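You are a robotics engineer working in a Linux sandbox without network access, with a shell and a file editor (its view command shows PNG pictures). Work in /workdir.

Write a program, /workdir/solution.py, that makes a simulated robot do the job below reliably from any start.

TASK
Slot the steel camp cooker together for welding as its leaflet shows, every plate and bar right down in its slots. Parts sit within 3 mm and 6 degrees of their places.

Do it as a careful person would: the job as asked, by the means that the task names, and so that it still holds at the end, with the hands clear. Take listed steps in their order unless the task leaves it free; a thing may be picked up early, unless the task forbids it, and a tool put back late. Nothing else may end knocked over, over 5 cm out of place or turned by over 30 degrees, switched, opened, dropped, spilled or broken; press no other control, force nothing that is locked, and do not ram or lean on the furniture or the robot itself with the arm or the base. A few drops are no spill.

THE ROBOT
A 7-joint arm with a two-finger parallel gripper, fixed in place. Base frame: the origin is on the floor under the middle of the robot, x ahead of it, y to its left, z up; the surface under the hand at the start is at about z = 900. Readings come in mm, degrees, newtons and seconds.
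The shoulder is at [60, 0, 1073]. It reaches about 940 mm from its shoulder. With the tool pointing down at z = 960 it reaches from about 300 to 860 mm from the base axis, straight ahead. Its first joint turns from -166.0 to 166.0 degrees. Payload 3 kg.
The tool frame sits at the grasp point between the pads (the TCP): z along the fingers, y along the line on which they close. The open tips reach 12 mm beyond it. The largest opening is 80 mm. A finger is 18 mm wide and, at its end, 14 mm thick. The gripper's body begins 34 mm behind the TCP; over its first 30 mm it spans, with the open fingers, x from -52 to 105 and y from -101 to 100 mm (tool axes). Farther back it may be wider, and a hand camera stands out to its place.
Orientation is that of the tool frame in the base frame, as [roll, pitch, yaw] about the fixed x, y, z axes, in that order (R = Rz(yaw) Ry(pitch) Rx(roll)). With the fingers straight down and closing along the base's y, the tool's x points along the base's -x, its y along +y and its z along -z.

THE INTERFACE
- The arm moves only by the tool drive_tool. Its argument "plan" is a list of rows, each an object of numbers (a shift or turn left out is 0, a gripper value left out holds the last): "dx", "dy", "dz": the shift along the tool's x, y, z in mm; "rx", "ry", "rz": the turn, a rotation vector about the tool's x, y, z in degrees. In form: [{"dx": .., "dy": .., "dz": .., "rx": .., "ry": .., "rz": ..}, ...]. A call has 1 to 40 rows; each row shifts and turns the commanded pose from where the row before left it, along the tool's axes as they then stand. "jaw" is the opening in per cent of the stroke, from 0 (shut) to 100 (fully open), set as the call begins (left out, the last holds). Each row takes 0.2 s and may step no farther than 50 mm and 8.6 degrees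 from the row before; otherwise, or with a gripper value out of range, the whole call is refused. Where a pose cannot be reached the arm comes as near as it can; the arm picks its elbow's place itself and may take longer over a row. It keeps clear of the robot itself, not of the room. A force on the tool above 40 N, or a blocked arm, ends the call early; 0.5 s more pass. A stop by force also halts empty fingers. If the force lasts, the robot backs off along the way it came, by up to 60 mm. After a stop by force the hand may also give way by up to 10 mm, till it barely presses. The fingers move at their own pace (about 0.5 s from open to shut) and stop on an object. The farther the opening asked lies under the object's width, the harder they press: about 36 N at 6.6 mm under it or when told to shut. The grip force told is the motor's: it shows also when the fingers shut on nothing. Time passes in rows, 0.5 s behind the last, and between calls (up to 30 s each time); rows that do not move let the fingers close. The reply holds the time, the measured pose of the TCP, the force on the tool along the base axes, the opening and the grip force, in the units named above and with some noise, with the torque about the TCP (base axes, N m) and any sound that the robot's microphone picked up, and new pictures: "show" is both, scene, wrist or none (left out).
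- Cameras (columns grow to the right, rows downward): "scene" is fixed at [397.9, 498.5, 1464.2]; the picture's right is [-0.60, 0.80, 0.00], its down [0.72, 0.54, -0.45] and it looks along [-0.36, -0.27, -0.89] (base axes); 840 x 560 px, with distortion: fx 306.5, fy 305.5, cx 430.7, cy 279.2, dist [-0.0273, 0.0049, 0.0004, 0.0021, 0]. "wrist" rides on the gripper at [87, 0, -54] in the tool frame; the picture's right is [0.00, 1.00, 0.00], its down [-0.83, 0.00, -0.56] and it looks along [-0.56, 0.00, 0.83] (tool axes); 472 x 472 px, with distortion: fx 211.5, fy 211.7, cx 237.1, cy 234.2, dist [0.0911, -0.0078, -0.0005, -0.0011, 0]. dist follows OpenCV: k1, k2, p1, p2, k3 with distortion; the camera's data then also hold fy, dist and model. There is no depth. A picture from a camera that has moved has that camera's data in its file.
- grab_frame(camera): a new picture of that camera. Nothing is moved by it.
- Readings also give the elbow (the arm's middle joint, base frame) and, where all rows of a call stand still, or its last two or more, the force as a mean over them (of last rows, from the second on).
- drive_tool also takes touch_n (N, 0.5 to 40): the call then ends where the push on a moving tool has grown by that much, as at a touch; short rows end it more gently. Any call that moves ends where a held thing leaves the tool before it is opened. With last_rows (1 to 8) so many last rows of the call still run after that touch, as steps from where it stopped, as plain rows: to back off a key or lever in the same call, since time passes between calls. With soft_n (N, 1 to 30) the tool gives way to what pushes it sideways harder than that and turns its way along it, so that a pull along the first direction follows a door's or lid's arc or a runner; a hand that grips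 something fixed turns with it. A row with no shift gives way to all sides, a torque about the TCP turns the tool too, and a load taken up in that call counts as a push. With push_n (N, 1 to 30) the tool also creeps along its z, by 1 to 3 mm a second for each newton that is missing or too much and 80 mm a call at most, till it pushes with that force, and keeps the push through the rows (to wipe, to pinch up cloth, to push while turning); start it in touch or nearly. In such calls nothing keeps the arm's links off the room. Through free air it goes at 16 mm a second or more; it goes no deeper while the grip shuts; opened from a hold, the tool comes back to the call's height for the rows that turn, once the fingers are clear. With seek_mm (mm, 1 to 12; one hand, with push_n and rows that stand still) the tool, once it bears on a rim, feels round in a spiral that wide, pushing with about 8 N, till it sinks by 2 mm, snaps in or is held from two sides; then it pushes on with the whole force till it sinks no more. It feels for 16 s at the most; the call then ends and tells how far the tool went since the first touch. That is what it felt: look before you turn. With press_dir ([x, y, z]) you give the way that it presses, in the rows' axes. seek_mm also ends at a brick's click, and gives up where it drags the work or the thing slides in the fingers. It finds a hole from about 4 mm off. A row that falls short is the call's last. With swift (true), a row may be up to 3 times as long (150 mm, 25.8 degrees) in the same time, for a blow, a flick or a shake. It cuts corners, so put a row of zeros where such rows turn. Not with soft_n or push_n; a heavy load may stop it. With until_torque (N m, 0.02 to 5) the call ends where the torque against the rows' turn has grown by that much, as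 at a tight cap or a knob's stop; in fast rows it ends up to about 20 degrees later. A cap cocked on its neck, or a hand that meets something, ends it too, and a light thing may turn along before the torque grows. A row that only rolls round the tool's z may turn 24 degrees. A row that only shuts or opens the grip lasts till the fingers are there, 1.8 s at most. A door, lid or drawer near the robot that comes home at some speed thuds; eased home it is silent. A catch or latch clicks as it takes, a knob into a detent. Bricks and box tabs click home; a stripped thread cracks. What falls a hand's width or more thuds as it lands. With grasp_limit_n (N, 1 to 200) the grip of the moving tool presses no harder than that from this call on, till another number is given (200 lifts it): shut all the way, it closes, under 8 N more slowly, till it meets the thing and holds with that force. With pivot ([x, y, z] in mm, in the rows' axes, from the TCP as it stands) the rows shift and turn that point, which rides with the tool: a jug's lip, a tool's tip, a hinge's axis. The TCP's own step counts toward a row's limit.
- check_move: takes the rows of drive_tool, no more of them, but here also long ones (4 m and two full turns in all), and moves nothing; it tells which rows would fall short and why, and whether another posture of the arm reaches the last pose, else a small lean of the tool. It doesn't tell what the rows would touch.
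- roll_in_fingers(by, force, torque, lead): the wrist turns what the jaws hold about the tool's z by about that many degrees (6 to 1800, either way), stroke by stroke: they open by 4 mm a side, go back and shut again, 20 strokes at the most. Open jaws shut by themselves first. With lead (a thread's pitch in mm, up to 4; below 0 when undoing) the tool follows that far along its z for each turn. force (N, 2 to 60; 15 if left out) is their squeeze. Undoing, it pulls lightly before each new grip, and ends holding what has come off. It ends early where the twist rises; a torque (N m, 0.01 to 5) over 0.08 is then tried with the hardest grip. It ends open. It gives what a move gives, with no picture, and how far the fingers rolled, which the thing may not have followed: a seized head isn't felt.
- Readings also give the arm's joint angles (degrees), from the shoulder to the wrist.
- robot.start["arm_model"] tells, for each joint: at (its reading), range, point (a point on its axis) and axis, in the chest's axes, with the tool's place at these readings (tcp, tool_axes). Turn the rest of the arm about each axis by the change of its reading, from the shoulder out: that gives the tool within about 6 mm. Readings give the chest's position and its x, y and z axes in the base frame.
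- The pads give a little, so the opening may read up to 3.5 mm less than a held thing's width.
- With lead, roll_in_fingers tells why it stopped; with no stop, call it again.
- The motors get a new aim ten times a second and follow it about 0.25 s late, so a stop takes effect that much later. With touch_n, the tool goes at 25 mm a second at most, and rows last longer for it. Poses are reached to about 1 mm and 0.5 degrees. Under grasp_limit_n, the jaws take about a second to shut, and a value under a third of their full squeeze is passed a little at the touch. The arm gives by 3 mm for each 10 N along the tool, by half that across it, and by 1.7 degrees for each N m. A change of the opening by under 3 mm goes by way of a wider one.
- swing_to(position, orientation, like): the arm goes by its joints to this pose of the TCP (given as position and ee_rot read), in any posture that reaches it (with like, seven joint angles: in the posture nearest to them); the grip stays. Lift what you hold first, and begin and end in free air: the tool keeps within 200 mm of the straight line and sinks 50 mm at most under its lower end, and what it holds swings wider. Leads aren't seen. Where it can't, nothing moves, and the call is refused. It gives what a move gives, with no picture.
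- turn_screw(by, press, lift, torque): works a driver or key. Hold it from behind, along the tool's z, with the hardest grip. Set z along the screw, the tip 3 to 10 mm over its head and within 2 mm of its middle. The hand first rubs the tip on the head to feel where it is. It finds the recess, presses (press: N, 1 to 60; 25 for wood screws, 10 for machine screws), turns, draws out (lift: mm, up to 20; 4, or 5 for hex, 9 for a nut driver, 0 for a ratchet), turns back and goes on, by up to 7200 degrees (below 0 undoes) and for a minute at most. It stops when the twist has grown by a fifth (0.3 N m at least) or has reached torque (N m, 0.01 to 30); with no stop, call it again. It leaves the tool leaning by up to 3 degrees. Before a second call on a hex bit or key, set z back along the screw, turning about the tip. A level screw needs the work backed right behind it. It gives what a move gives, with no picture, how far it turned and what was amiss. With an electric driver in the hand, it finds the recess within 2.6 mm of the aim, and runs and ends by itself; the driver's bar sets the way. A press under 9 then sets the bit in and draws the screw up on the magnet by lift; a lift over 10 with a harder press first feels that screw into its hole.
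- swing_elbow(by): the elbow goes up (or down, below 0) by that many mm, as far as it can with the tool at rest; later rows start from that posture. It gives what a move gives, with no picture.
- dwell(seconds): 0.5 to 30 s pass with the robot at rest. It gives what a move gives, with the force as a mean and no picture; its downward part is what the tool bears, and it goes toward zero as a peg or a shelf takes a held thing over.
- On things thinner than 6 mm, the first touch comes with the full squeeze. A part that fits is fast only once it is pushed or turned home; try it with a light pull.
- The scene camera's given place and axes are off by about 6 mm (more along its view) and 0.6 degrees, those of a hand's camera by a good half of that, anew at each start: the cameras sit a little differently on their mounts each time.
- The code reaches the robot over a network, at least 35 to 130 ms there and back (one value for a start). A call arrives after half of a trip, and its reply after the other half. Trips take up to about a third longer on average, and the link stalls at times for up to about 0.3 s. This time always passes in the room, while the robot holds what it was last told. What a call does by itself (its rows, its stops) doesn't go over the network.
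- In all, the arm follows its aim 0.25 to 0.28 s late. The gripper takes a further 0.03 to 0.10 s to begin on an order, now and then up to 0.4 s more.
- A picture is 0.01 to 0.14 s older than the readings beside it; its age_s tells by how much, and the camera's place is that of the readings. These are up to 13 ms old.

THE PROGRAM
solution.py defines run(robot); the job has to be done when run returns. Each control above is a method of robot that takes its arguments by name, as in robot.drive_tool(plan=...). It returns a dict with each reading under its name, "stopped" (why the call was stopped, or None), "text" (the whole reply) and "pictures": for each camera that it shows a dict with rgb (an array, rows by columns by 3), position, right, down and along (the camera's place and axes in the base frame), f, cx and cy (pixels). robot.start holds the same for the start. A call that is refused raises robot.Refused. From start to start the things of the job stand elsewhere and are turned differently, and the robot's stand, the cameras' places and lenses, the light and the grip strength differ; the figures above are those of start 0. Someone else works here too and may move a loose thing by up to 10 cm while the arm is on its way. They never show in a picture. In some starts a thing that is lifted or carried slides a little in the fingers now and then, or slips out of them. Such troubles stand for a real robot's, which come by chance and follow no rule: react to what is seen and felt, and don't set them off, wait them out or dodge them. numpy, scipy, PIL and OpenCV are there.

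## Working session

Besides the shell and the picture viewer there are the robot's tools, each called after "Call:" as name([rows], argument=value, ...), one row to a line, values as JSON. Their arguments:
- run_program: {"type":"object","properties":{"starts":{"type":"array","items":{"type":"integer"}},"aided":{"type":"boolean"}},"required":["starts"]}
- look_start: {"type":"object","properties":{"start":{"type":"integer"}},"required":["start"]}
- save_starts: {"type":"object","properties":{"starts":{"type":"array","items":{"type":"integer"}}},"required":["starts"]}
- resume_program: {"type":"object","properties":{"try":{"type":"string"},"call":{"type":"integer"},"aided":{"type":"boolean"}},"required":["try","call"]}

Start 0 reads:
time: 0.0
position: [182.3, 414.2, 1247.8]
ee_rot: [-180.0, 0.0, 180.0]
contact_force: [-0.3, 0.6, -0.5]
torque: [-0.03, 0.01, 0.02]
opening: 80.2
finger_force: 0.2
joint angles: [74.3, -22.5, -0.6, 116.1, -0.2, 86.4, 73.8]
elbow: [48.6, -45.7, 1396.4]
chest position: [-0.0, -0.0, 1073.0]
chest axes: [[1.0, -0.0002, 0.0], [0.0002, 1.0, 0.0], [0.0, 0.0, 1.0]]
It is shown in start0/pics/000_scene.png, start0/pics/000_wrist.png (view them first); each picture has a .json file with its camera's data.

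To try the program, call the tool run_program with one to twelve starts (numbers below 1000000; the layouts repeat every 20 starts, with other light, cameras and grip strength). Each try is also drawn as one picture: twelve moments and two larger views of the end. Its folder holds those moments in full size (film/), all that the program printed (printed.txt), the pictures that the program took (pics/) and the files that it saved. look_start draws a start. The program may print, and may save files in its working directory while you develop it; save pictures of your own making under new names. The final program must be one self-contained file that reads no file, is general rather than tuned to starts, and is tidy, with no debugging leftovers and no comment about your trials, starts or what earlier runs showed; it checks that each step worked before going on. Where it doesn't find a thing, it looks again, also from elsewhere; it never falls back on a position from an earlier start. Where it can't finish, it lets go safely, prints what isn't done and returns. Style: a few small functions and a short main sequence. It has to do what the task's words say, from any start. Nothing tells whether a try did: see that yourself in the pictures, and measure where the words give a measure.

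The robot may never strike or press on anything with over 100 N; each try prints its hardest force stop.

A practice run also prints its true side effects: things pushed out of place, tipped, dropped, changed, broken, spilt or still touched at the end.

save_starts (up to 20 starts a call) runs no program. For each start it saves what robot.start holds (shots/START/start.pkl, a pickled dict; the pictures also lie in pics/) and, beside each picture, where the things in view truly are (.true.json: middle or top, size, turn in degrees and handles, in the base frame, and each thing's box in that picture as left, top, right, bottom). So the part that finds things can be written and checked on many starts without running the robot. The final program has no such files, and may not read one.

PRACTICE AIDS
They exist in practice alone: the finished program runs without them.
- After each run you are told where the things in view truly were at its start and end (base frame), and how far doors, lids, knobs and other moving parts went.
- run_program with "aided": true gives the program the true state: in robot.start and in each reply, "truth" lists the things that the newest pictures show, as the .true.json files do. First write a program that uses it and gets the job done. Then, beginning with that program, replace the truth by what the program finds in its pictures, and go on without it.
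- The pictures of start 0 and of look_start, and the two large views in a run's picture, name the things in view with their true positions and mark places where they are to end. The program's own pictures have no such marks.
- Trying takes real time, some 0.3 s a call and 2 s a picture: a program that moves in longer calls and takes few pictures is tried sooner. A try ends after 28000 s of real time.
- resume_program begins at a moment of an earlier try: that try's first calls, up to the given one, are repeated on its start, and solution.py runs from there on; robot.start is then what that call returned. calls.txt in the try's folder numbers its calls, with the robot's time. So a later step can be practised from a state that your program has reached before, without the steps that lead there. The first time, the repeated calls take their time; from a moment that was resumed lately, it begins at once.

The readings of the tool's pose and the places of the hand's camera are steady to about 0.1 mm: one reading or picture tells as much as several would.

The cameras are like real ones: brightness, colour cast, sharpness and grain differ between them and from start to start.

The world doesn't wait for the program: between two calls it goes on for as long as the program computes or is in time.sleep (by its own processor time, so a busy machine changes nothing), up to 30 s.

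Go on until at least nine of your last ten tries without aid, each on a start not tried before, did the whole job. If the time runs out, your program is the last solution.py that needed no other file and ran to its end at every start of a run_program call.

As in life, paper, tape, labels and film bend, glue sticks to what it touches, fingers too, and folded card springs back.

```bash
cd /workdir; ls -laR . | head -50; cat start0/pics/*.json
```

```text
.:
total 16
drwxr-xr-x  4 agent agent 4096 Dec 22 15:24 .
drwxr-xr-x 22 root  root  4096 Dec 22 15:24 ..
drwxr-xr-x  2 agent agent 4096 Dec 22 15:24 pics
drwxr-xr-x  3 agent agent 4096 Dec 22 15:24 start0

./pics:
total 8
drwxr-xr-x 2 agent agent 4096 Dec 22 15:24 .
drwxr-xr-x 4 agent agent 4096 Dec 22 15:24 ..

./start0:
total 12
drwxr-xr-x 3 agent agent 4096 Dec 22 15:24 .
drwxr-xr-x 4 agent agent 4096 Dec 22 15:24 ..
drwxr-xr-x 2 agent agent 4096 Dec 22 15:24 pics

./start0/pics:
total 948
drwxr-xr-x 2 agent agent   4096 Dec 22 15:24 .
drwxr-xr-x 3 agent agent   4096 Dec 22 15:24 ..
-rw-r--r-- 1 agent agent    274 Jan  1  1970 000_scene.json
-rw-r--r-- 1 agent agent 643496 Jan  1  1970 000_scene.png
-rw-r--r-- 1 agent agent    272 Jan  1  1970 000_wrist.json
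-rw-r--r-- 1 agent agent 305739 Jan  1  1970 000_wrist.png
{"position": [397.9, 498.5, 1464.2], "right": [-0.5995, 0.8004, 0.0], "down": [0.7151, 0.5356, -0.4491], "along": [-0.3595, -0.2692, -0.8935], "f": 306.5, "cx": 430.7, "cy": 279.2, "fy": 305.5, "dist": [-0.0273, 0.0049, 0.0004, 0.0021, 0], "model": "radial", "age_s": 0.045}{"position": [95.2, 413.1, 1300.8], "right": [0.0003, 1.0, 0.0008], "down": [0.8263, -0.0007, 0.5633], "along": [0.5633, 0.0005, -0.8263], "f": 211.5, "cx": 237.1, "cy": 234.2, "fy": 211.7, "dist": [0.0911, -0.0078, -0.0005, -0.0011, 0], "model": "radial", "age_s": 0.055}
```

View /workdir/start0/pics/000_scene.png

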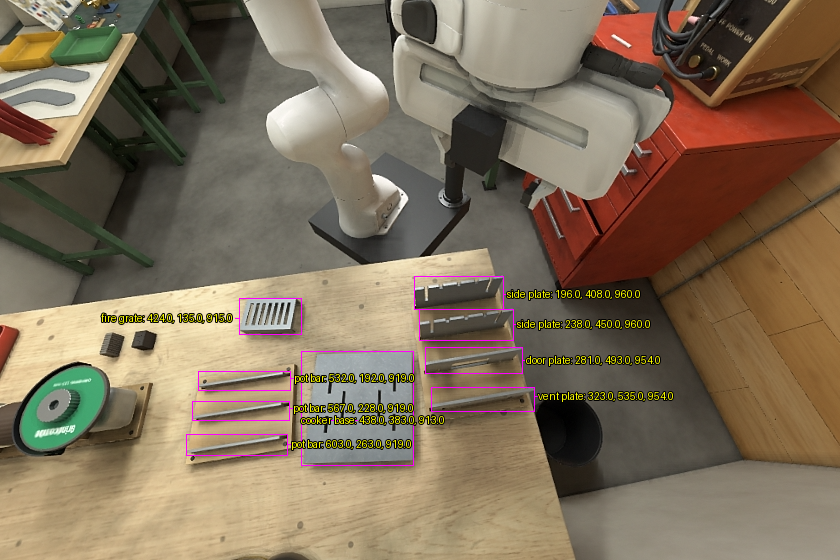

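View /workdir/start0/pics/000_wrist.png

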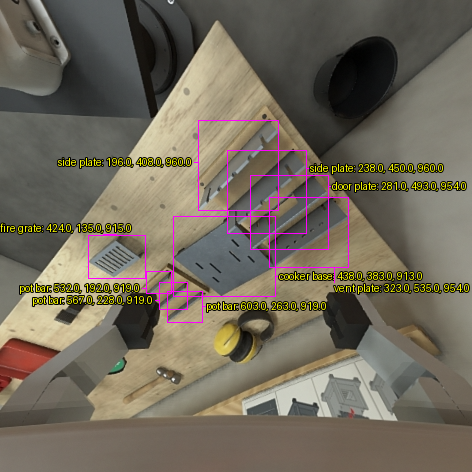

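Call:
save_starts(starts=[0,1,2,3,4,5,6,7,8,9,10,11,12,13,14,15,16,17,18,19])

```text
shots/0: start.pkl, pics/000_scene.true.json, pics/000_wrist.true.json
shots/1: start.pkl, pics/000_scene.true.json, pics/000_wrist.true.json
shots/2: start.pkl, pics/000_scene.true.json, pics/000_wrist.true.json
shots/3: start.pkl, pics/000_scene.true.json, pics/000_wrist.true.json
shots/4: start.pkl, pics/000_scene.true.json, pics/000_wrist.true.json
shots/5: start.pkl, pics/000_scene.true.json, pics/000_wrist.true.json
shots/6: start.pkl, pics/000_scene.true.json, pics/000_wrist.true.json
shots/7: start.pkl, pics/000_scene.true.json, pics/000_wrist.true.json
shots/8: start.pkl, pics/000_scene.true.json, pics/000_wrist.true.json
shots/9: start.pkl, pics/000_scene.true.json, pics/000_wrist.true.json
shots/10: start.pkl, pics/000_scene.true.json, pics/000_wrist.true.json
shots/11: start.pkl, pics/000_scene.true.json, pics/000_wrist.true.json
shots/12: start.pkl, pics/000_scene.true.json, pics/000_wrist.true.json
shots/13: start.pkl, pics/000_scene.true.json, pics/000_wrist.true.json
shots/14: start.pkl, pics/000_scene.true.json, pics/000_wrist.true.json
shots/15: start.pkl, pics/000_scene.true.json, pics/000_wrist.true.json
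shots/16: start.pkl, pics/000_scene.true.json, pics/000_wrist.true.json
shots/17: start.pkl, pics/000_scene.true.json, pics/000_wrist.true.json
shots/18: start.pkl, pics/000_scene.true.json, pics/000_wrist.true.json
shots/19: start.pkl, pics/000_scene.true.json, pics/000_wrist.true.json
```

```bash
cd /workdir; ls -R shots/0; cat shots/0/pics/*.true.json; nproc; free -g; python3 -c "
import pickle
d=pickle.load(open('shots/0/start.pkl','rb'))
for k,v in d.items():
    if k!='pictures': print(k,v)
for k,v in d['pictures'].items(): print(k,{a:b for a,b in v.items() if a!='rgb'})
"; pip list 2>/dev/null
```

```text
shots/0:
pics
start.pkl

shots/0/pics:
000_scene.json
000_scene.png
000_scene.true.json
000_wrist.json
000_wrist.png
000_wrist.true.json
{"time_s": 0.0, "things": [{"name": "cooker base", "centre": [438.0, 383.0, 913.0], "size": [170.0, 170.0, 26.0], "yaw": 128.0, "tilt": 0, "foot_top_z": [900.0, 926.0], "box": [301, 351, 413, 465]}, {"name": "fire grate", "centre": [424.0, 135.0, 915.0], "size": [63.0, 96.0, 30.0], "yaw": -143.0, "tilt": 0, "foot_top_z": [900.0, 930.0], "box": [239, 298, 301, 334]}, {"name": "side plate", "centre": [196.0, 408.0, 960.0], "size": [150.0, 4.0, 111.0], "yaw": -45.0, "tilt": 0, "foot_top_z": [904.0, 1015.0], "box": [414, 276, 503, 309]}, {"name": "side plate", "centre": [238.0, 450.0, 960.0], "size": [150.0, 4.0, 111.0], "yaw": -45.0, "tilt": 0, "foot_top_z": [904.0, 1015.0], "box": [419, 309, 513, 340]}, {"name": "door plate", "centre": [281.0, 493.0, 954.0], "size": [150.0, 4.0, 100.0], "yaw": -45.0, "tilt": 0, "foot_top_z": [904.0, 1004.0], "box": [425, 347, 522, 373]}, {"name": "vent plate", "centre": [323.0, 535.0, 954.0], "size": [150.0, 4.0, 100.0], "yaw": -45.0, "tilt": 0, "foot_top_z": [904.0, 1004.0], "box": [431, 387, 534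, 411]}, {"name": "pot bar", "centre": [532.0, 192.0, 919.0], "size": [144.0, 4.0, 30.0], "yaw": -45.0, "tilt": 0, "foot_top_z": [904.0, 934.0], "box": [198, 371, 290, 390]}, {"name": "pot bar", "centre": [567.0, 228.0, 919.0], "size": [144.0, 4.0, 30.0], "yaw": -45.0, "tilt": 0, "foot_top_z": [904.0, 934.0], "box": [192, 401, 289, 420]}, {"name": "pot bar", "centre": [603.0, 263.0, 919.0], "size": [144.0, 4.0, 30.0], "yaw": -45.0, "tilt": 0, "foot_top_z": [904.0, 934.0], "box": [186, 434, 287, 455]}]}{"time_s": 0.0, "things": [{"name": "cooker base", "centre": [438.0, 383.0, 913.0], "size": [170.0, 170.0, 26.0], "yaw": 128.0, "tilt": 0, "foot_top_z": [900.0, 926.0], "box": [173, 216, 275, 296]}, {"name": "fire grate", "centre": [424.0, 135.0, 915.0], "size": [63.0, 96.0, 30.0], "yaw": -143.0, "tilt": 0, "foot_top_z": [900.0, 930.0], "box": [88, 235, 145, 278]}, {"name": "side plate", "centre": [196.0, 408.0, 960.0], "size": [150.0, 4.0, 111.0], "yaw": -45.0, "tilt": 0, "foot_top_z": [904.0, 1015.0], "box": [198, 120, 278, 210]}, {"name": "side plate", "centre": [238.0, 450.0, 960.0], "size": [150.0, 4.0, 111.0], "yaw": -45.0, "tilt": 0, "foot_top_z": [904.0, 1015.0], "box": [227, 150, 306, 233]}, {"name": "door plate", "centre": [281.0, 493.0, 954.0], "size": [150.0, 4.0, 100.0], "yaw": -45.0, "tilt": 0, "foot_top_z": [904.0, 1004.0], "box": [250, 175, 328, 249]}, {"name": "vent plate", "centre": [323.0, 535.0, 954.0], "size": [150.0, 4.0, 100.0], "yaw": -45.0, "tilt": 0, "foot_top_z": [904.0, 1004.0], "box": [269, 197, 348, 267]}, {"name": "pot bar", "centre": [532.0, 192.0, 919.0], "size": [144.0, 4.0, 30.0], "yaw": -45.0, "tilt": 0, "foot_top_z": [904.0, 934.0], "box": [146, 271, 171, 293]}, {"name": "pot bar", "centre": [567.0, 228.0, 919.0], "size": [144.0, 4.0, 30.0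], "yaw": -45.0, "tilt": 0, "foot_top_z": [904.0, 934.0], "box": [159, 282, 187, 309]}, {"name": "pot bar", "centre": [603.0, 263.0, 919.0], "size": [144.0, 4.0, 30.0], "yaw": -45.0, "tilt": 0, "foot_top_z": [904.0, 934.0], "box": [167, 291, 202, 322]}]}2
               total        used        free      shared  buff/cache   available
Mem:               3           0           3           0           0           3
Swap:              0           0           0
stopped None
text time: 0.0
position: [182.3, 414.2, 1247.8]
ee_rot: [-180.0, 0.0, 180.0]
contact_force: [-0.3, 0.6, -0.5]
torque: [-0.03, 0.01, 0.02]
opening: 80.2
finger_force: 0.2
joint angles: [74.3, -22.5, -0.6, 116.1, -0.2, 86.4, 73.8]
elbow: [48.6, -45.7, 1396.4]
chest position: [-0.0, -0.0, 1073.0]
chest axes: [[1.0, -0.0002, 0.0], [0.0002, 1.0, 0.0], [0.0, 0.0, 1.0]]
time 0.0
position [182.3, 414.2, 1247.8]
ee_rot [-180.0, 0.0, 180.0]
contact_force [-0.3, 0.6, -0.5]
torque [-0.03, 0.01, 0.02]
opening 80.2
finger_force 0.2
joint angles [74.3, -22.5, -0.6, 116.1, -0.2, 86.4, 73.8]
elbow [48.6, -45.7, 1396.4]
chest position [-0.0, -0.0, 1073.0]
chest axes [[1.0, -0.0002, 0.0], [0.0002, 1.0, 0.0], [0.0, 0.0, 1.0]]
arm_model {'at': [74.29, -22.48, -0.59, 116.08, -0.23, 86.39, 73.76], 'range': [[-164.0, 164.0], [-99.0, 99.0], [-164.0, 164.0], [6.0, 174.0], [-164.0, 164.0], [-33.0, 179.0], [-209.0, 119.0]], 'point': [[60.0, 0.0, 0.0], [60.0, 0.0, 0.0], [27.3, -116.3, 292.0], [48.7, -43.1, 323.5], [157.7, 329.7, 381.7], [157.7, 329.7, 381.7], [182.3, 414.2, 274.7]], 'axis': [[0.0, 0.0, 1.0], [-0.9626, 0.2708, 0.0], [-0.1035, -0.368, 0.924], [-0.96, 0.28, 0.0039], [0.2792, 0.9582, -0.0629], [-0.9601, 0.2797, -0.0001], [0.0001, 0.0001, -1.0]], 'slides': [False, False, False, False, False, False, False], 'tcp': [182.4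, 414.2, 174.7], 'tool_axes': [[-1.0, 0.0001, -0.0001], [0.0001, 1.0, 0.0001], [0.0001, 0.0001, -1.0]]}
scene {'position': array([ 397.9,  498.5, 1464.2]), 'right': array([-0.5995,  0.8004,  0.    ]), 'down': array([ 0.7151,  0.5356, -0.4491]), 'along': array([-0.3595, -0.2692, -0.8935]), 'f': 306.5, 'cx': 430.7, 'cy': 279.2, 'fy': 305.5, 'dist': array([-0.0273,  0.0049,  0.0004,  0.0021,  0.    ]), 'model': 'radial', 'age_s': 0.045}
wrist {'position': array([  95.2,  413.1, 1300.8]), 'right': array([3.e-04, 1.e+00, 8.e-04]), 'down': array([ 8.263e-01, -7.000e-04,  5.633e-01]), 'along': array([ 5.633e-01,  5.000e-04, -8.263e-01]), 'f': 211.5, 'cx': 237.1, 'cy': 234.2, 'fy': 211.7, 'dist': array([ 0.0911, -0.0078, -0.0005, -0.0011,  0.    ]), 'model': 'radial', 'age_s': 0.055}
```

```bash
cd /workdir; python3 -c "
import json,pickle,numpy as np
from PIL import Image
for s in range(20):
    d=pickle.load(open(f'shots/{s}/start.pkl','rb'))
    t=json.load(open(f'shots/{s}/pics/000_scene.true.json'))
    print(s,d['position'],d['ee_rot'],d['chest position'],d['pictures']['scene']['position'],d['pictures']['scene']['rgb'].shape,d['pictures']['scene']['f'],d['pictures']['wrist']['rgb'].shape,d['pictures']['wrist']['f'])
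    for x in t['things']: print('    ',x['name'],x['centre'],x['size'],x['yaw'],x['foot_top_z'])
ims=[pickle.load(open(f'shots/{s}/start.pkl','rb'))['pictures']['scene']['rgb'] for s in range(20)]
for k in range(0,20,4):
    Image.fromarray(np.vstack([np.hstack(ims[k:k+2]),np.hstack(ims[k+2:k+4])])).save(f'pics/sc{k}.png')
"; python3 -c "import cv2,scipy,numpy,sys;print(cv2.__version__,scipy.__version__,numpy.__version__,sys.version)"; python3 -c "import matplotlib"; which gcc
```

```text
0 [182.3, 414.2, 1247.8] [-180.0, 0.0, 180.0] [-0.0, -0.0, 1073.0] [ 397.9  498.5 1464.2] (560, 840, 3) 306.5 (472, 472, 3) 211.5
     cooker base [438.0, 383.0, 913.0] [170.0, 170.0, 26.0] 128.0 [900.0, 926.0]
     fire grate [424.0, 135.0, 915.0] [63.0, 96.0, 30.0] -143.0 [900.0, 930.0]
     side plate [196.0, 408.0, 960.0] [150.0, 4.0, 111.0] -45.0 [904.0, 1015.0]
     side plate [238.0, 450.0, 960.0] [150.0, 4.0, 111.0] -45.0 [904.0, 1015.0]
     door plate [281.0, 493.0, 954.0] [150.0, 4.0, 100.0] -45.0 [904.0, 1004.0]
     vent plate [323.0, 535.0, 954.0] [150.0, 4.0, 100.0] -45.0 [904.0, 1004.0]
     pot bar [532.0, 192.0, 919.0] [144.0, 4.0, 30.0] -45.0 [904.0, 934.0]
     pot bar [567.0, 228.0, 919.0] [144.0, 4.0, 30.0] -45.0 [904.0, 934.0]
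     pot bar [603.0, 263.0, 919.0] [144.0, 4.0, 30.0] -45.0 [904.0, 934.0]
1 [124.7, 375.5, 1169.6] [-180.0, 0.0, -180.0] [-0.1, 0.1, 1073.0] [ 221.6  502.  1624.1] (560, 840, 3) 305.3 (472, 472, 3) 211.5
     cooker base [396.0, 414.0, 913.0] [170.0, 170.0, 26.0] 53.0 [900.0, 926.0]
     fire grate [641.0, 188.0, 915.0] [63.0, 96.0, 30.0] 121.0 [900.0, 930.0]
     side plate [267.0, 549.0, 960.0] [150.0, 4.0, 111.0] -45.0 [904.0, 1015.0]
     side plate [309.0, 592.0, 960.0] [150.0, 4.0, 111.0] -45.0 [904.0, 1015.0]
     door plate [352.0, 634.0, 954.0] [150.0, 4.0, 100.0] -45.0 [904.0, 1004.0]
     vent plate [394.0, 677.0, 954.0] [150.0, 4.0, 100.0] -45.0 [904.0, 1004.0]
     pot bar [603.0, 334.0, 919.0] [144.0, 4.0, 30.0] -45.0 [904.0, 934.0]
     pot bar [638.0, 369.0, 919.0] [144.0, 4.0, 30.0] -45.0 [904.0, 934.0]
     pot bar [673.0, 404.0, 919.0] [144.0, 4.0, 30.0] -45.0 [904.0, 934.0]
2 [258.4, 443.7, 1184.3] [-180.0, 0.0, -180.0] [0.1, -0.1, 1073.1] [ 398.2  647.4 1464.5] (560, 840, 3) 459.1 (472, 472, 3) 211.5
     cooker base [425.0, 438.0, 913.0] [170.0, 170.0, 26.0] -137.0 [900.0, 926.0]
     fire grate [369.0, 170.0, 915.0] [63.0, 96.0, 30.0] -3.0 [900.0, 930.0]
     side plate [161.0, 443.0, 960.0] [150.0, 4.0, 111.0] -45.0 [904.0, 1015.0]
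     side plate [203.0, 486.0, 960.0] [150.0, 4.0, 111.0] -45.0 [904.0, 1015.0]
     door plate [245.0, 528.0, 954.0] [150.0, 4.0, 100.0] -45.0 [904.0, 1004.0]
     vent plate [288.0, 571.0, 954.0] [150.0, 4.0, 100.0] -45.0 [904.0, 1004.0]
     pot bar [496.0, 228.0, 919.0] [144.0, 4.0, 30.0] -45.0 [904.0, 934.0]
     pot bar [532.0, 263.0, 919.0] [144.0, 4.0, 30.0] -45.0 [904.0, 934.0]
     pot bar [567.0, 298.0, 919.0] [144.0, 4.0, 30.0] -45.0 [904.0, 934.0]
     cooker leaflet [628.0, 635.0, 1220.0] [420.0, 95.0, 300.0] -45.0 [1070.0, 1370.0]
3 [175.4, 531.7, 1258.1] [-180.0, 0.0, 180.0] [-0.0, -0.1, 1073.0] [ 399.3  648.9 1623.7] (560, 840, 3) 450.0 (472, 472, 3) 211.5
     cooker base [430.0, 418.0, 913.0] [170.0, 170.0, 26.0] -47.0 [900.0, 926.0]
     fire grate [457.0, 192.0, 915.0] [63.0, 96.0, 30.0] 102.0 [900.0, 930.0]
     side plate [196.0, 479.0, 960.0] [150.0, 4.0, 111.0] -45.0 [904.0, 1015.0]
     side plate [238.0, 521.0, 960.0] [150.0, 4.0, 111.0] -45.0 [904.0, 1015.0]
     door plate [281.0, 564.0, 954.0] [150.0, 4.0, 100.0] -45.0 [904.0, 1004.0]
     vent plate [323.0, 606.0, 954.0] [150.0, 4.0, 100.0] -45.0 [904.0, 1004.0]
     pot bar [532.0, 263.0, 919.0] [144.0, 4.0, 30.0] -45.0 [904.0, 934.0]
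     pot bar [567.0, 298.0, 919.0] [144.0, 4.0, 30.0] -45.0 [904.0, 934.0]
     pot bar [602.0, 334.0, 919.0] [144.0, 4.0, 30.0] -45.0 [904.0, 934.0]
4 [518.3, -44.9, 1216.2] [180.0, 0.0, 180.0] [0.2, -0.2, 1073.0] [  53.5  499.1 1624.8] (560, 840, 3) 359.4 (472, 472, 3) 211.5
     cooker base [500.0, 441.0, 913.0] [170.0, 170.0, 26.0] 51.0 [900.0, 926.0]
     fire grate [370.0, 218.0, 915.0] [63.0, 96.0, 30.0] 65.0 [900.0, 930.0]
     side plate [231.0, 443.0, 960.0] [150.0, 4.0, 111.0] -45.0 [904.0, 1015.0]
     side plate [274.0, 486.0, 960.0] [150.0, 4.0, 111.0] -45.0 [904.0, 1015.0]
     door plate [316.0, 528.0, 954.0] [150.0, 4.0, 100.0] -45.0 [904.0, 1004.0]
     vent plate [359.0, 571.0, 954.0] [150.0, 4.0, 100.0] -45.0 [904.0, 1004.0]
     pot bar [567.0, 228.0, 919.0] [144.0, 4.0, 30.0] -45.0 [904.0, 934.0]
     pot bar [602.0, 263.0, 919.0] [144.0, 4.0, 30.0] -45.0 [904.0, 934.0]
     pot bar [638.0, 298.0, 919.0] [144.0, 4.0, 30.0] -45.0 [904.0, 934.0]
     knurled lock nut [726.0, 97.0, 1021.0] [44.0, 44.0, 14.0] -45.0 [1014.0, 1028.0]
     new grinding disc [726.0, 97.0, 1011.0] [115.0, 115.0, 6.0] -45.0 [1008.0, 1014.0]
     burnt brush block [638.0, 8.0, 914.0] [20.0, 30.0, 28.0] -45.0 [900.0, 928.0]
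     clogged dust filter [680.0, -34.0, 914.0] [12.0, 40.0, 28.0] -45.0 [900.0, 928.0]
     cover knob [870.0, -47.0, 1002.0] [26.0, 26.0, 17.0] -45.0 [994.0, 1011.0]
     service cover [870.0, -47.0, 982.0] [86.0, 58.0, 23.0] -45.0 [971.0, 994.0]
5 [137.3, 515.9, 1167.4] [179.9, 0.0, -180.0] [0.3, -0.1, 1073.0] [ 223.2  500.8 1615.5] (560, 840, 3) 431.5 (472, 472, 3) 211.5
     cooker base [550.0, 486.0, 913.0] [170.0, 170.0, 26.0] -126.0 [900.0, 926.0]
     fire grate [556.0, 226.0, 915.0] [63.0, 96.0, 30.0] -140.0 [900.0, 930.0]
     side plate [302.0, 514.0, 960.0] [150.0, 4.0, 111.0] -45.0 [904.0, 1015.0]
     side plate [344.0, 556.0, 960.0] [150.0, 4.0, 111.0] -45.0 [904.0, 1015.0]
     door plate [387.0, 599.0, 954.0] [150.0, 4.0, 100.0] -45.0 [904.0, 1004.0]
     vent plate [429.0, 641.0, 954.0] [150.0, 4.0, 100.0] -45.0 [904.0, 1004.0]
     pot bar [638.0, 298.0, 919.0] [144.0, 4.0, 30.0] -45.0 [904.0, 934.0]
     pot bar [673.0, 334.0, 919.0] [144.0, 4.0, 30.0] -45.0 [904.0, 934.0]
     pot bar [709.0, 369.0, 919.0] [144.0, 4.0, 30.0] -45.0 [904.0, 934.0]
6 [271.5, 352.2, 1181.8] [-180.0, 0.0, -180.0] [0.0, 0.1, 1073.1] [  53.   650.7 1624.5] (560, 840, 3) 432.1 (472, 472, 3) 211.5
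     cooker base [564.0, 498.0, 913.0] [170.0, 170.0, 26.0] -40.0 [900.0, 926.0]
     fire grate [663.0, 194.0, 915.0] [63.0, 96.0, 30.0] 174.0 [900.0, 930.0]
     side plate [337.0, 549.0, 960.0] [150.0, 4.0, 111.0] -45.0 [904.0, 1015.0]
     side plate [380.0, 592.0, 960.0] [150.0, 4.0, 111.0] -45.0 [904.0, 1015.0]
     door plate [422.0, 634.0, 954.0] [150.0, 4.0, 100.0] -45.0 [904.0, 1004.0]
     vent plate [465.0, 677.0, 954.0] [150.0, 4.0, 100.0] -45.0 [904.0, 1004.0]
     pot bar [673.0, 334.0, 919.0] [144.0, 4.0, 30.0] -45.0 [904.0, 934.0]
     pot bar [709.0, 369.0, 919.0] [144.0, 4.0, 30.0] -45.0 [904.0, 934.0]
     pot bar [744.0, 404.0, 919.0] [144.0, 4.0, 30.0] -45.0 [904.0, 934.0]
7 [354.9, 238.6, 1220.6] [-180.0, 0.0, 179.9] [0.0, 0.1, 1072.9] [ 400.1  497.5 1464.1] (560, 840, 3) 307.1 (472, 472, 3) 211.5
     cooker base [433.0, 373.0, 913.0] [170.0, 170.0, 26.0] -52.0 [900.0, 926.0]
     fire grate [447.0, 150.0, 915.0] [63.0, 96.0, 30.0] -36.0 [900.0, 930.0]
     side plate [231.0, 443.0, 960.0] [150.0, 4.0, 111.0] -45.0 [904.0, 1015.0]
     side plate [274.0, 486.0, 960.0] [150.0, 4.0, 111.0] -45.0 [904.0, 1015.0]
     door plate [316.0, 528.0, 954.0] [150.0, 4.0, 100.0] -45.0 [904.0, 1004.0]
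     vent plate [359.0, 571.0, 954.0] [150.0, 4.0, 100.0] -45.0 [904.0, 1004.0]
     pot bar [567.0, 228.0, 919.0] [144.0, 4.0, 30.0] -45.0 [904.0, 934.0]
     pot bar [603.0, 263.0, 919.0] [144.0, 4.0, 30.0] -45.0 [904.0, 934.0]
     pot bar [638.0, 298.0, 919.0] [144.0, 4.0, 30.0] -45.0 [904.0, 934.0]
     knurled lock nut [726.0, 97.0, 1021.0] [44.0, 44.0, 14.0] -45.0 [1014.0, 1028.0]
     new grinding disc [726.0, 97.0, 1011.0] [115.0, 115.0, 6.0] -45.0 [1008.0, 1014.0]
8 [30.6, 402.3, 1178.1] [180.0, 0.0, -180.0] [-0.1, -0.0, 1072.8] [  51.4  647.4 1464.3] (560, 840, 3) 444.7 (472, 472, 3) 211.5
     cooker base [524.0, 536.0, 913.0] [170.0, 170.0, 26.0] 41.0 [900.0, 926.0]
     fire grate [413.0, 431.0, 915.0] [63.0, 96.0, 30.0] 50.0 [900.0, 930.0]
     side plate [302.0, 585.0, 960.0] [150.0, 4.0, 111.0] -45.0 [904.0, 1015.0]
     side plate [344.0, 627.0, 960.0] [150.0, 4.0, 111.0] -45.0 [904.0, 1015.0]
     door plate [387.0, 670.0, 954.0] [150.0, 4.0, 100.0] -45.0 [904.0, 1004.0]
     vent plate [429.0, 712.0, 954.0] [150.0, 4.0, 100.0] -45.0 [904.0, 1004.0]
     pot bar [638.0, 369.0, 919.0] [144.0, 4.0, 30.0] -45.0 [904.0, 934.0]
     pot bar [673.0, 404.0, 919.0] [144.0, 4.0, 30.0] -45.0 [904.0, 934.0]
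     pot bar [709.0, 440.0, 919.0] [144.0, 4.0, 30.0] -45.0 [904.0, 934.0]
9 [447.2, 298.9, 1166.4] [-180.0, 0.0, 180.0] [-0.1, -0.1, 1073.0] [ 221.4  647.  1464.6] (560, 840, 3) 352.2 (472, 472, 3) 211.5
     cooker base [453.0, 386.0, 913.0] [170.0, 170.0, 26.0] -52.0 [900.0, 926.0]
     fire grate [493.0, 135.0, 915.0] [63.0, 96.0, 30.0] 110.0 [900.0, 930.0]
     side plate [231.0, 443.0, 960.0] [150.0, 4.0, 111.0] -45.0 [904.0, 1015.0]
     side plate [274.0, 486.0, 960.0] [150.0, 4.0, 111.0] -45.0 [904.0, 1015.0]
     door plate [316.0, 528.0, 954.0] [150.0, 4.0, 100.0] -45.0 [904.0, 1004.0]
     vent plate [359.0, 571.0, 954.0] [150.0, 4.0, 100.0] -45.0 [904.0, 1004.0]
     pot bar [567.0, 228.0, 919.0] [144.0, 4.0, 30.0] -45.0 [904.0, 934.0]
     pot bar [602.0, 263.0, 919.0] [144.0, 4.0, 30.0] -45.0 [904.0, 934.0]
     pot bar [638.0, 298.0, 919.0] [144.0, 4.0, 30.0] -45.0 [904.0, 934.0]
     knurled lock nut [726.0, 97.0, 1021.0] [44.0, 44.0, 14.0] -45.0 [1014.0, 1028.0]
     new grinding disc [726.0, 97.0, 1011.0] [115.0, 115.0, 6.0] -45.0 [1008.0, 1014.0]
     cooker leaflet [713.0, 629.0, 1220.0] [420.0, 95.0, 300.0] -45.0 [1070.0, 1370.0]
     burnt brush block [638.0, 8.0, 914.0] [20.0, 30.0, 28.0] -45.0 [900.0, 928.0]
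     ear defenders [757.0, 474.0, 941.0] [126.0, 191.0, 82.0] 45.0 [900.0, 982.0]
10 [197.7, 510.9, 1172.1] [-180.0, 0.0, 180.0] [0.0, 0.1, 1073.1] [ 398.  499. 1464.] (560, 840, 3) 332.6 (472, 472, 3) 211.5
     cooker base [404.0, 325.0, 913.0] [170.0, 170.0, 26.0] -37.0 [900.0, 926.0]
     fire grate [538.0, 76.0, 915.0] [63.0, 96.0, 30.0] 93.0 [900.0, 930.0]
     side plate [231.0, 443.0, 960.0] [150.0, 4.0, 111.0] -45.0 [904.0, 1015.0]
     side plate [274.0, 486.0, 960.0] [150.0, 4.0, 111.0] -45.0 [904.0, 1015.0]
     door plate [316.0, 528.0, 954.0] [150.0, 4.0, 100.0] -45.0 [904.0, 1004.0]
     vent plate [359.0, 571.0, 954.0] [150.0, 4.0, 100.0] -45.0 [904.0, 1004.0]
     pot bar [567.0, 228.0, 919.0] [144.0, 4.0, 30.0] -45.0 [904.0, 934.0]
     pot bar [603.0, 263.0, 919.0] [144.0, 4.0, 30.0] -45.0 [904.0, 934.0]
     pot bar [638.0, 298.0, 919.0] [144.0, 4.0, 30.0] -45.0 [904.0, 934.0]
11 [420.1, 351.3, 1195.0] [180.0, 0.0, -180.0] [0.1, 0.0, 1073.0] [  50.9 -644.9 1466.6] (560, 840, 3) 426.7 (472, 472, 3) 211.5
     cooker base [663.0, 96.0, 913.0] [170.0, 170.0, 26.0] -11.0 [900.0, 926.0]
     fire grate [592.0, -169.0, 915.0] [63.0, 96.0, 30.0] -157.0 [900.0, 930.0]
     side plate [627.0, 300.0, 960.0] [150.0, 4.0, 111.0] -90.0 [904.0, 1015.0]
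     side plate [687.0, 300.0, 960.0] [150.0, 4.0, 111.0] -90.0 [904.0, 1015.0]
     door plate [747.0, 300.0, 954.0] [150.0, 4.0, 100.0] -90.0 [904.0, 1004.0]
     vent plate [807.0, 300.0, 954.0] [150.0, 4.0, 100.0] -90.0 [904.0, 1004.0]
     pot bar [712.0, -90.0, 919.0] [144.0, 4.0, 30.0] -90.0 [904.0, 934.0]
     pot bar [762.0, -90.0, 919.0] [144.0, 4.0, 30.0] -90.0 [904.0, 934.0]
     pot bar [812.0, -90.0, 919.0] [144.0, 4.0, 30.0] -90.0 [904.0, 934.0]
12 [415.6, 294.4, 1256.1] [-180.0, 0.0, 180.0] [0.0, 0.1, 1073.0] [  52.9  500.2 1624.3] (560, 840, 3) 400.4 (472, 472, 3) 211.5
     cooker base [359.0, 436.0, 913.0] [170.0, 170.0, 26.0] -45.0 [900.0, 926.0]
     fire grate [429.0, 219.0, 915.0] [63.0, 96.0, 30.0] 62.0 [900.0, 930.0]
     side plate [161.0, 514.0, 960.0] [150.0, 4.0, 111.0] -45.0 [904.0, 1015.0]
     side plate [203.0, 556.0, 960.0] [150.0, 4.0, 111.0] -45.0 [904.0, 1015.0]
     door plate [245.0, 599.0, 954.0] [150.0, 4.0, 100.0] -45.0 [904.0, 1004.0]
     vent plate [288.0, 641.0, 954.0] [150.0, 4.0, 100.0] -45.0 [904.0, 1004.0]
     pot bar [496.0, 298.0, 919.0] [144.0, 4.0, 30.0] -45.0 [904.0, 934.0]
     pot bar [532.0, 334.0, 919.0] [144.0, 4.0, 30.0] -45.0 [904.0, 934.0]
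     pot bar [567.0, 369.0, 919.0] [144.0, 4.0, 30.0] -45.0 [904.0, 934.0]
     knurled lock nut [655.0, 168.0, 1021.0] [44.0, 44.0, 14.0] -45.0 [1014.0, 1028.0]
     new grinding disc [655.0, 168.0, 1011.0] [115.0, 115.0, 6.0] -45.0 [1008.0, 1014.0]
     burnt brush block [567.0, 79.0, 914.0] [20.0, 30.0, 28.0] -45.0 [900.0, 928.0]
13 [476.8, -55.6, 1157.0] [-180.0, 0.0, 180.0] [-0.1, -0.0, 1073.1] [  52.9 -496.1 1466.1] (560, 840, 3) 388.2 (472, 472, 3) 211.5
     cooker base [534.0, -98.0, 913.0] [170.0, 170.0, 26.0] -83.0 [900.0, 926.0]
     fire grate [740.0, -58.0, 915.0] [63.0, 96.0, 30.0] -111.0 [900.0, 930.0]
     side plate [477.0, 100.0, 960.0] [150.0, 4.0, 111.0] -90.0 [904.0, 1015.0]
     side plate [537.0, 100.0, 960.0] [150.0, 4.0, 111.0] -90.0 [904.0, 1015.0]
     door plate [597.0, 100.0, 954.0] [150.0, 4.0, 100.0] -90.0 [904.0, 1004.0]
     vent plate [657.0, 100.0, 954.0] [150.0, 4.0, 100.0] -90.0 [904.0, 1004.0]
     pot bar [562.0, -290.0, 919.0] [144.0, 4.0, 30.0] -90.0 [904.0, 934.0]
     pot bar [612.0, -290.0, 919.0] [144.0, 4.0, 30.0] -90.0 [904.0, 934.0]
     pot bar [662.0, -290.0, 919.0] [144.0, 4.0, 30.0] -90.0 [904.0, 934.0]
4.12.0 1.16.1 2.3.5 3.13.15 (main, Aug  5 2026, 12:25:43) [GCC 15.3.0]Traceback (most recent call last):
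  File "<string>", line 8, in <module>
    for x in t['things']: print('    ',x['name'],x['centre'],x['size'],x['yaw'],x['foot_top_z'])
                                                             ~^^^^^^^^
KeyError: 'size'
Traceback (most recent call last):
  File "<string>", line 1, in <module>
    import matplotlib
ModuleNotFoundError: No module named 'matplotlib'
which: no gcc in (/usr/local/sbin:/usr/local/bin:/usr/sbin:/usr/bin:/sbin:/bin)
```

View /workdir/pics/sc0.png

```text
The path /workdir/pics/sc0.png does not exist. Please provide a valid path.
```

```bash
cd /workdir; python3 -c "
import json,pickle,numpy as np
from PIL import Image
for s in range(13,20):
    d=pickle.load(open(f'shots/{s}/start.pkl','rb'))
    t=json.load(open(f'shots/{s}/pics/000_scene.true.json'))
    print(s,d['position'],d['pictures']['scene']['position'],d['pictures']['scene']['f'],d['pictures']['wrist']['dist'],d['pictures']['wrist']['cx'])
    for x in t['things']: print('    ',x['name'],x.get('centre'),x.get('yaw'), x if 'size' not in x else '')
ims=[pickle.load(open(f'shots/{s}/start.pkl','rb'))['pictures']['scene']['rgb'] for s in range(20)]
for k in range(0,20,4):
    Image.fromarray(np.vstack([np.hstack(ims[k:k+2]),np.hstack(ims[k+2:k+4])])).save(f'pics/sc{k}.png')
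"
```

```text
13 [476.8, -55.6, 1157.0] [  52.9 -496.1 1466.1] 388.2 [ 0.0911 -0.0078 -0.0005 -0.0011  0.    ] 237.1
     cooker base [534.0, -98.0, 913.0] -83.0 
     fire grate [740.0, -58.0, 915.0] -111.0 
     side plate [477.0, 100.0, 960.0] -90.0 
     side plate [537.0, 100.0, 960.0] -90.0 
     door plate [597.0, 100.0, 954.0] -90.0 
     vent plate [657.0, 100.0, 954.0] -90.0 
     pot bar [562.0, -290.0, 919.0] -90.0 
     pot bar [612.0, -290.0, 919.0] -90.0 
     pot bar [662.0, -290.0, 919.0] -90.0 
     left workbench drawer [545.0, -221.0, 778.0] None {'name': 'left workbench drawer', 'centre': [545.0, -221.0, 778.0], 'handles': [[363.0, -221.0, 798.0]], 'moves': 'slides', 'axis': [-1.0, 0.0, 0.0], 'now': 0.0, 'shut_open': [0.0, 415.0], 'box': [408, 364, 600, 577]}
14 [151.9, 483.8, 1211.7] [ 399.7  499.  1623.6] 341.3 [ 0.0911 -0.0078 -0.0005 -0.0011  0.    ] 237.1
     cooker base [452.0, 363.0, 913.0] -42.0 
     fire grate [558.0, 152.0, 915.0] -169.0 
     side plate [267.0, 479.0, 960.0] -45.0 
     side plate [309.0, 521.0, 960.0] -45.0 
     door plate [352.0, 563.0, 954.0] -45.0 
     vent plate [394.0, 606.0, 954.0] -45.0 
     pot bar [603.0, 263.0, 919.0] -45.0 
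     pot bar [638.0, 298.0, 919.0] -45.0 
     pot bar [673.0, 334.0, 919.0] -45.0 
15 [38.2, 471.3, 1190.0] [  51.3  498.3 1623.9] 409.5 [ 0.0911 -0.0078 -0.0005 -0.0011  0.    ] 237.1
     cooker base [538.0, 463.0, 913.0] -51.0 
     fire grate [640.0, 138.0, 915.0] 175.0 
     side plate [302.0, 514.0, 960.0] -45.0 
     side plate [344.0, 556.0, 960.0] -45.0 
     door plate [387.0, 599.0, 954.0] -45.0 
     vent plate [429.0, 641.0, 954.0] -45.0 
     pot bar [638.0, 298.0, 919.0] -45.0 
     pot bar [673.0, 334.0, 919.0] -45.0 
     pot bar [709.0, 369.0, 919.0] -45.0 
16 [103.7, 424.7, 1152.3] [ 220.6  498.4 1623.8] 337.9 [ 0.0911 -0.0078 -0.0005 -0.0011  0.    ] 237.1
     cooker base [352.0, 493.0, 913.0] 134.0 
     fire grate [494.0, 303.0, 915.0] 63.0 
     side plate [196.0, 620.0, 960.0] -45.0 
     side plate [238.0, 663.0, 960.0] -45.0 
     door plate [281.0, 705.0, 954.0] -45.0 
     vent plate [323.0, 747.0, 954.0] -45.0 
     pot bar [532.0, 404.0, 919.0] -45.0 
     pot bar [567.0, 440.0, 919.0] -45.0 
     pot bar [602.0, 475.0, 919.0] -45.0 
17 [416.9, 66.0, 1255.3] [  54.   500.3 1465.1] 305.3 [ 0.0911 -0.0078 -0.0005 -0.0011  0.    ] 237.1
     cooker base [332.0, 416.0, 913.0] -44.0 
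     fire grate [464.0, 558.0, 915.0] 26.0 
     side plate [161.0, 514.0, 960.0] -45.0 
     side plate [203.0, 556.0, 960.0] -45.0 
     door plate [245.0, 599.0, 954.0] -45.0 
     vent plate [288.0, 641.0, 954.0] -45.0 
     pot bar [496.0, 298.0, 919.0] -45.0 
     pot bar [532.0, 334.0, 919.0] -45.0 
     pot bar [567.0, 369.0, 919.0] -45.0 
     knurled lock nut [656.0, 167.0, 1021.0] -45.0 
     new grinding disc [656.0, 167.0, 1011.0] -45.0 
     burnt brush block [567.0, 79.0, 914.0] -45.0 
     clogged dust filter [610.0, 37.0, 914.0] -45.0 
18 [120.9, 527.2, 1257.5] [ 399.1  499.3 1623.6] 388.9 [ 0.0911 -0.0078 -0.0005 -0.0011  0.    ] 237.1
     cooker base [421.0, 489.0, 913.0] -55.0 
     fire grate [446.0, 222.0, 915.0] -11.0 
     side plate [196.0, 549.0, 960.0] -45.0 
     side plate [238.0, 592.0, 960.0] -45.0 
     door plate [281.0, 634.0, 954.0] -45.0 
     vent plate [323.0, 677.0, 954.0] -45.0 
     pot bar [532.0, 334.0, 919.0] -45.0 
     pot bar [567.0, 369.0, 919.0] -45.0 
     pot bar [603.0, 404.0, 919.0] -45.0 
19 [238.2, 322.9, 1175.3] [ 220.5  499.8 1623.6] 461.3 [ 0.0911 -0.0078 -0.0005 -0.0011  0.    ] 237.1
     cooker base [332.0, 493.0, 913.0] 133.0 
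     fire grate [457.0, 602.0, 915.0] 6.0 
     side plate [161.0, 585.0, 960.0] -45.0 
     side plate [203.0, 627.0, 960.0] -45.0 
     door plate [245.0, 670.0, 954.0] -45.0 
     vent plate [288.0, 712.0, 954.0] -45.0 
     pot bar [496.0, 369.0, 919.0] -45.0 
     pot bar [532.0, 404.0, 919.0] -45.0 
     pot bar [567.0, 440.0, 919.0] -45.0 
```

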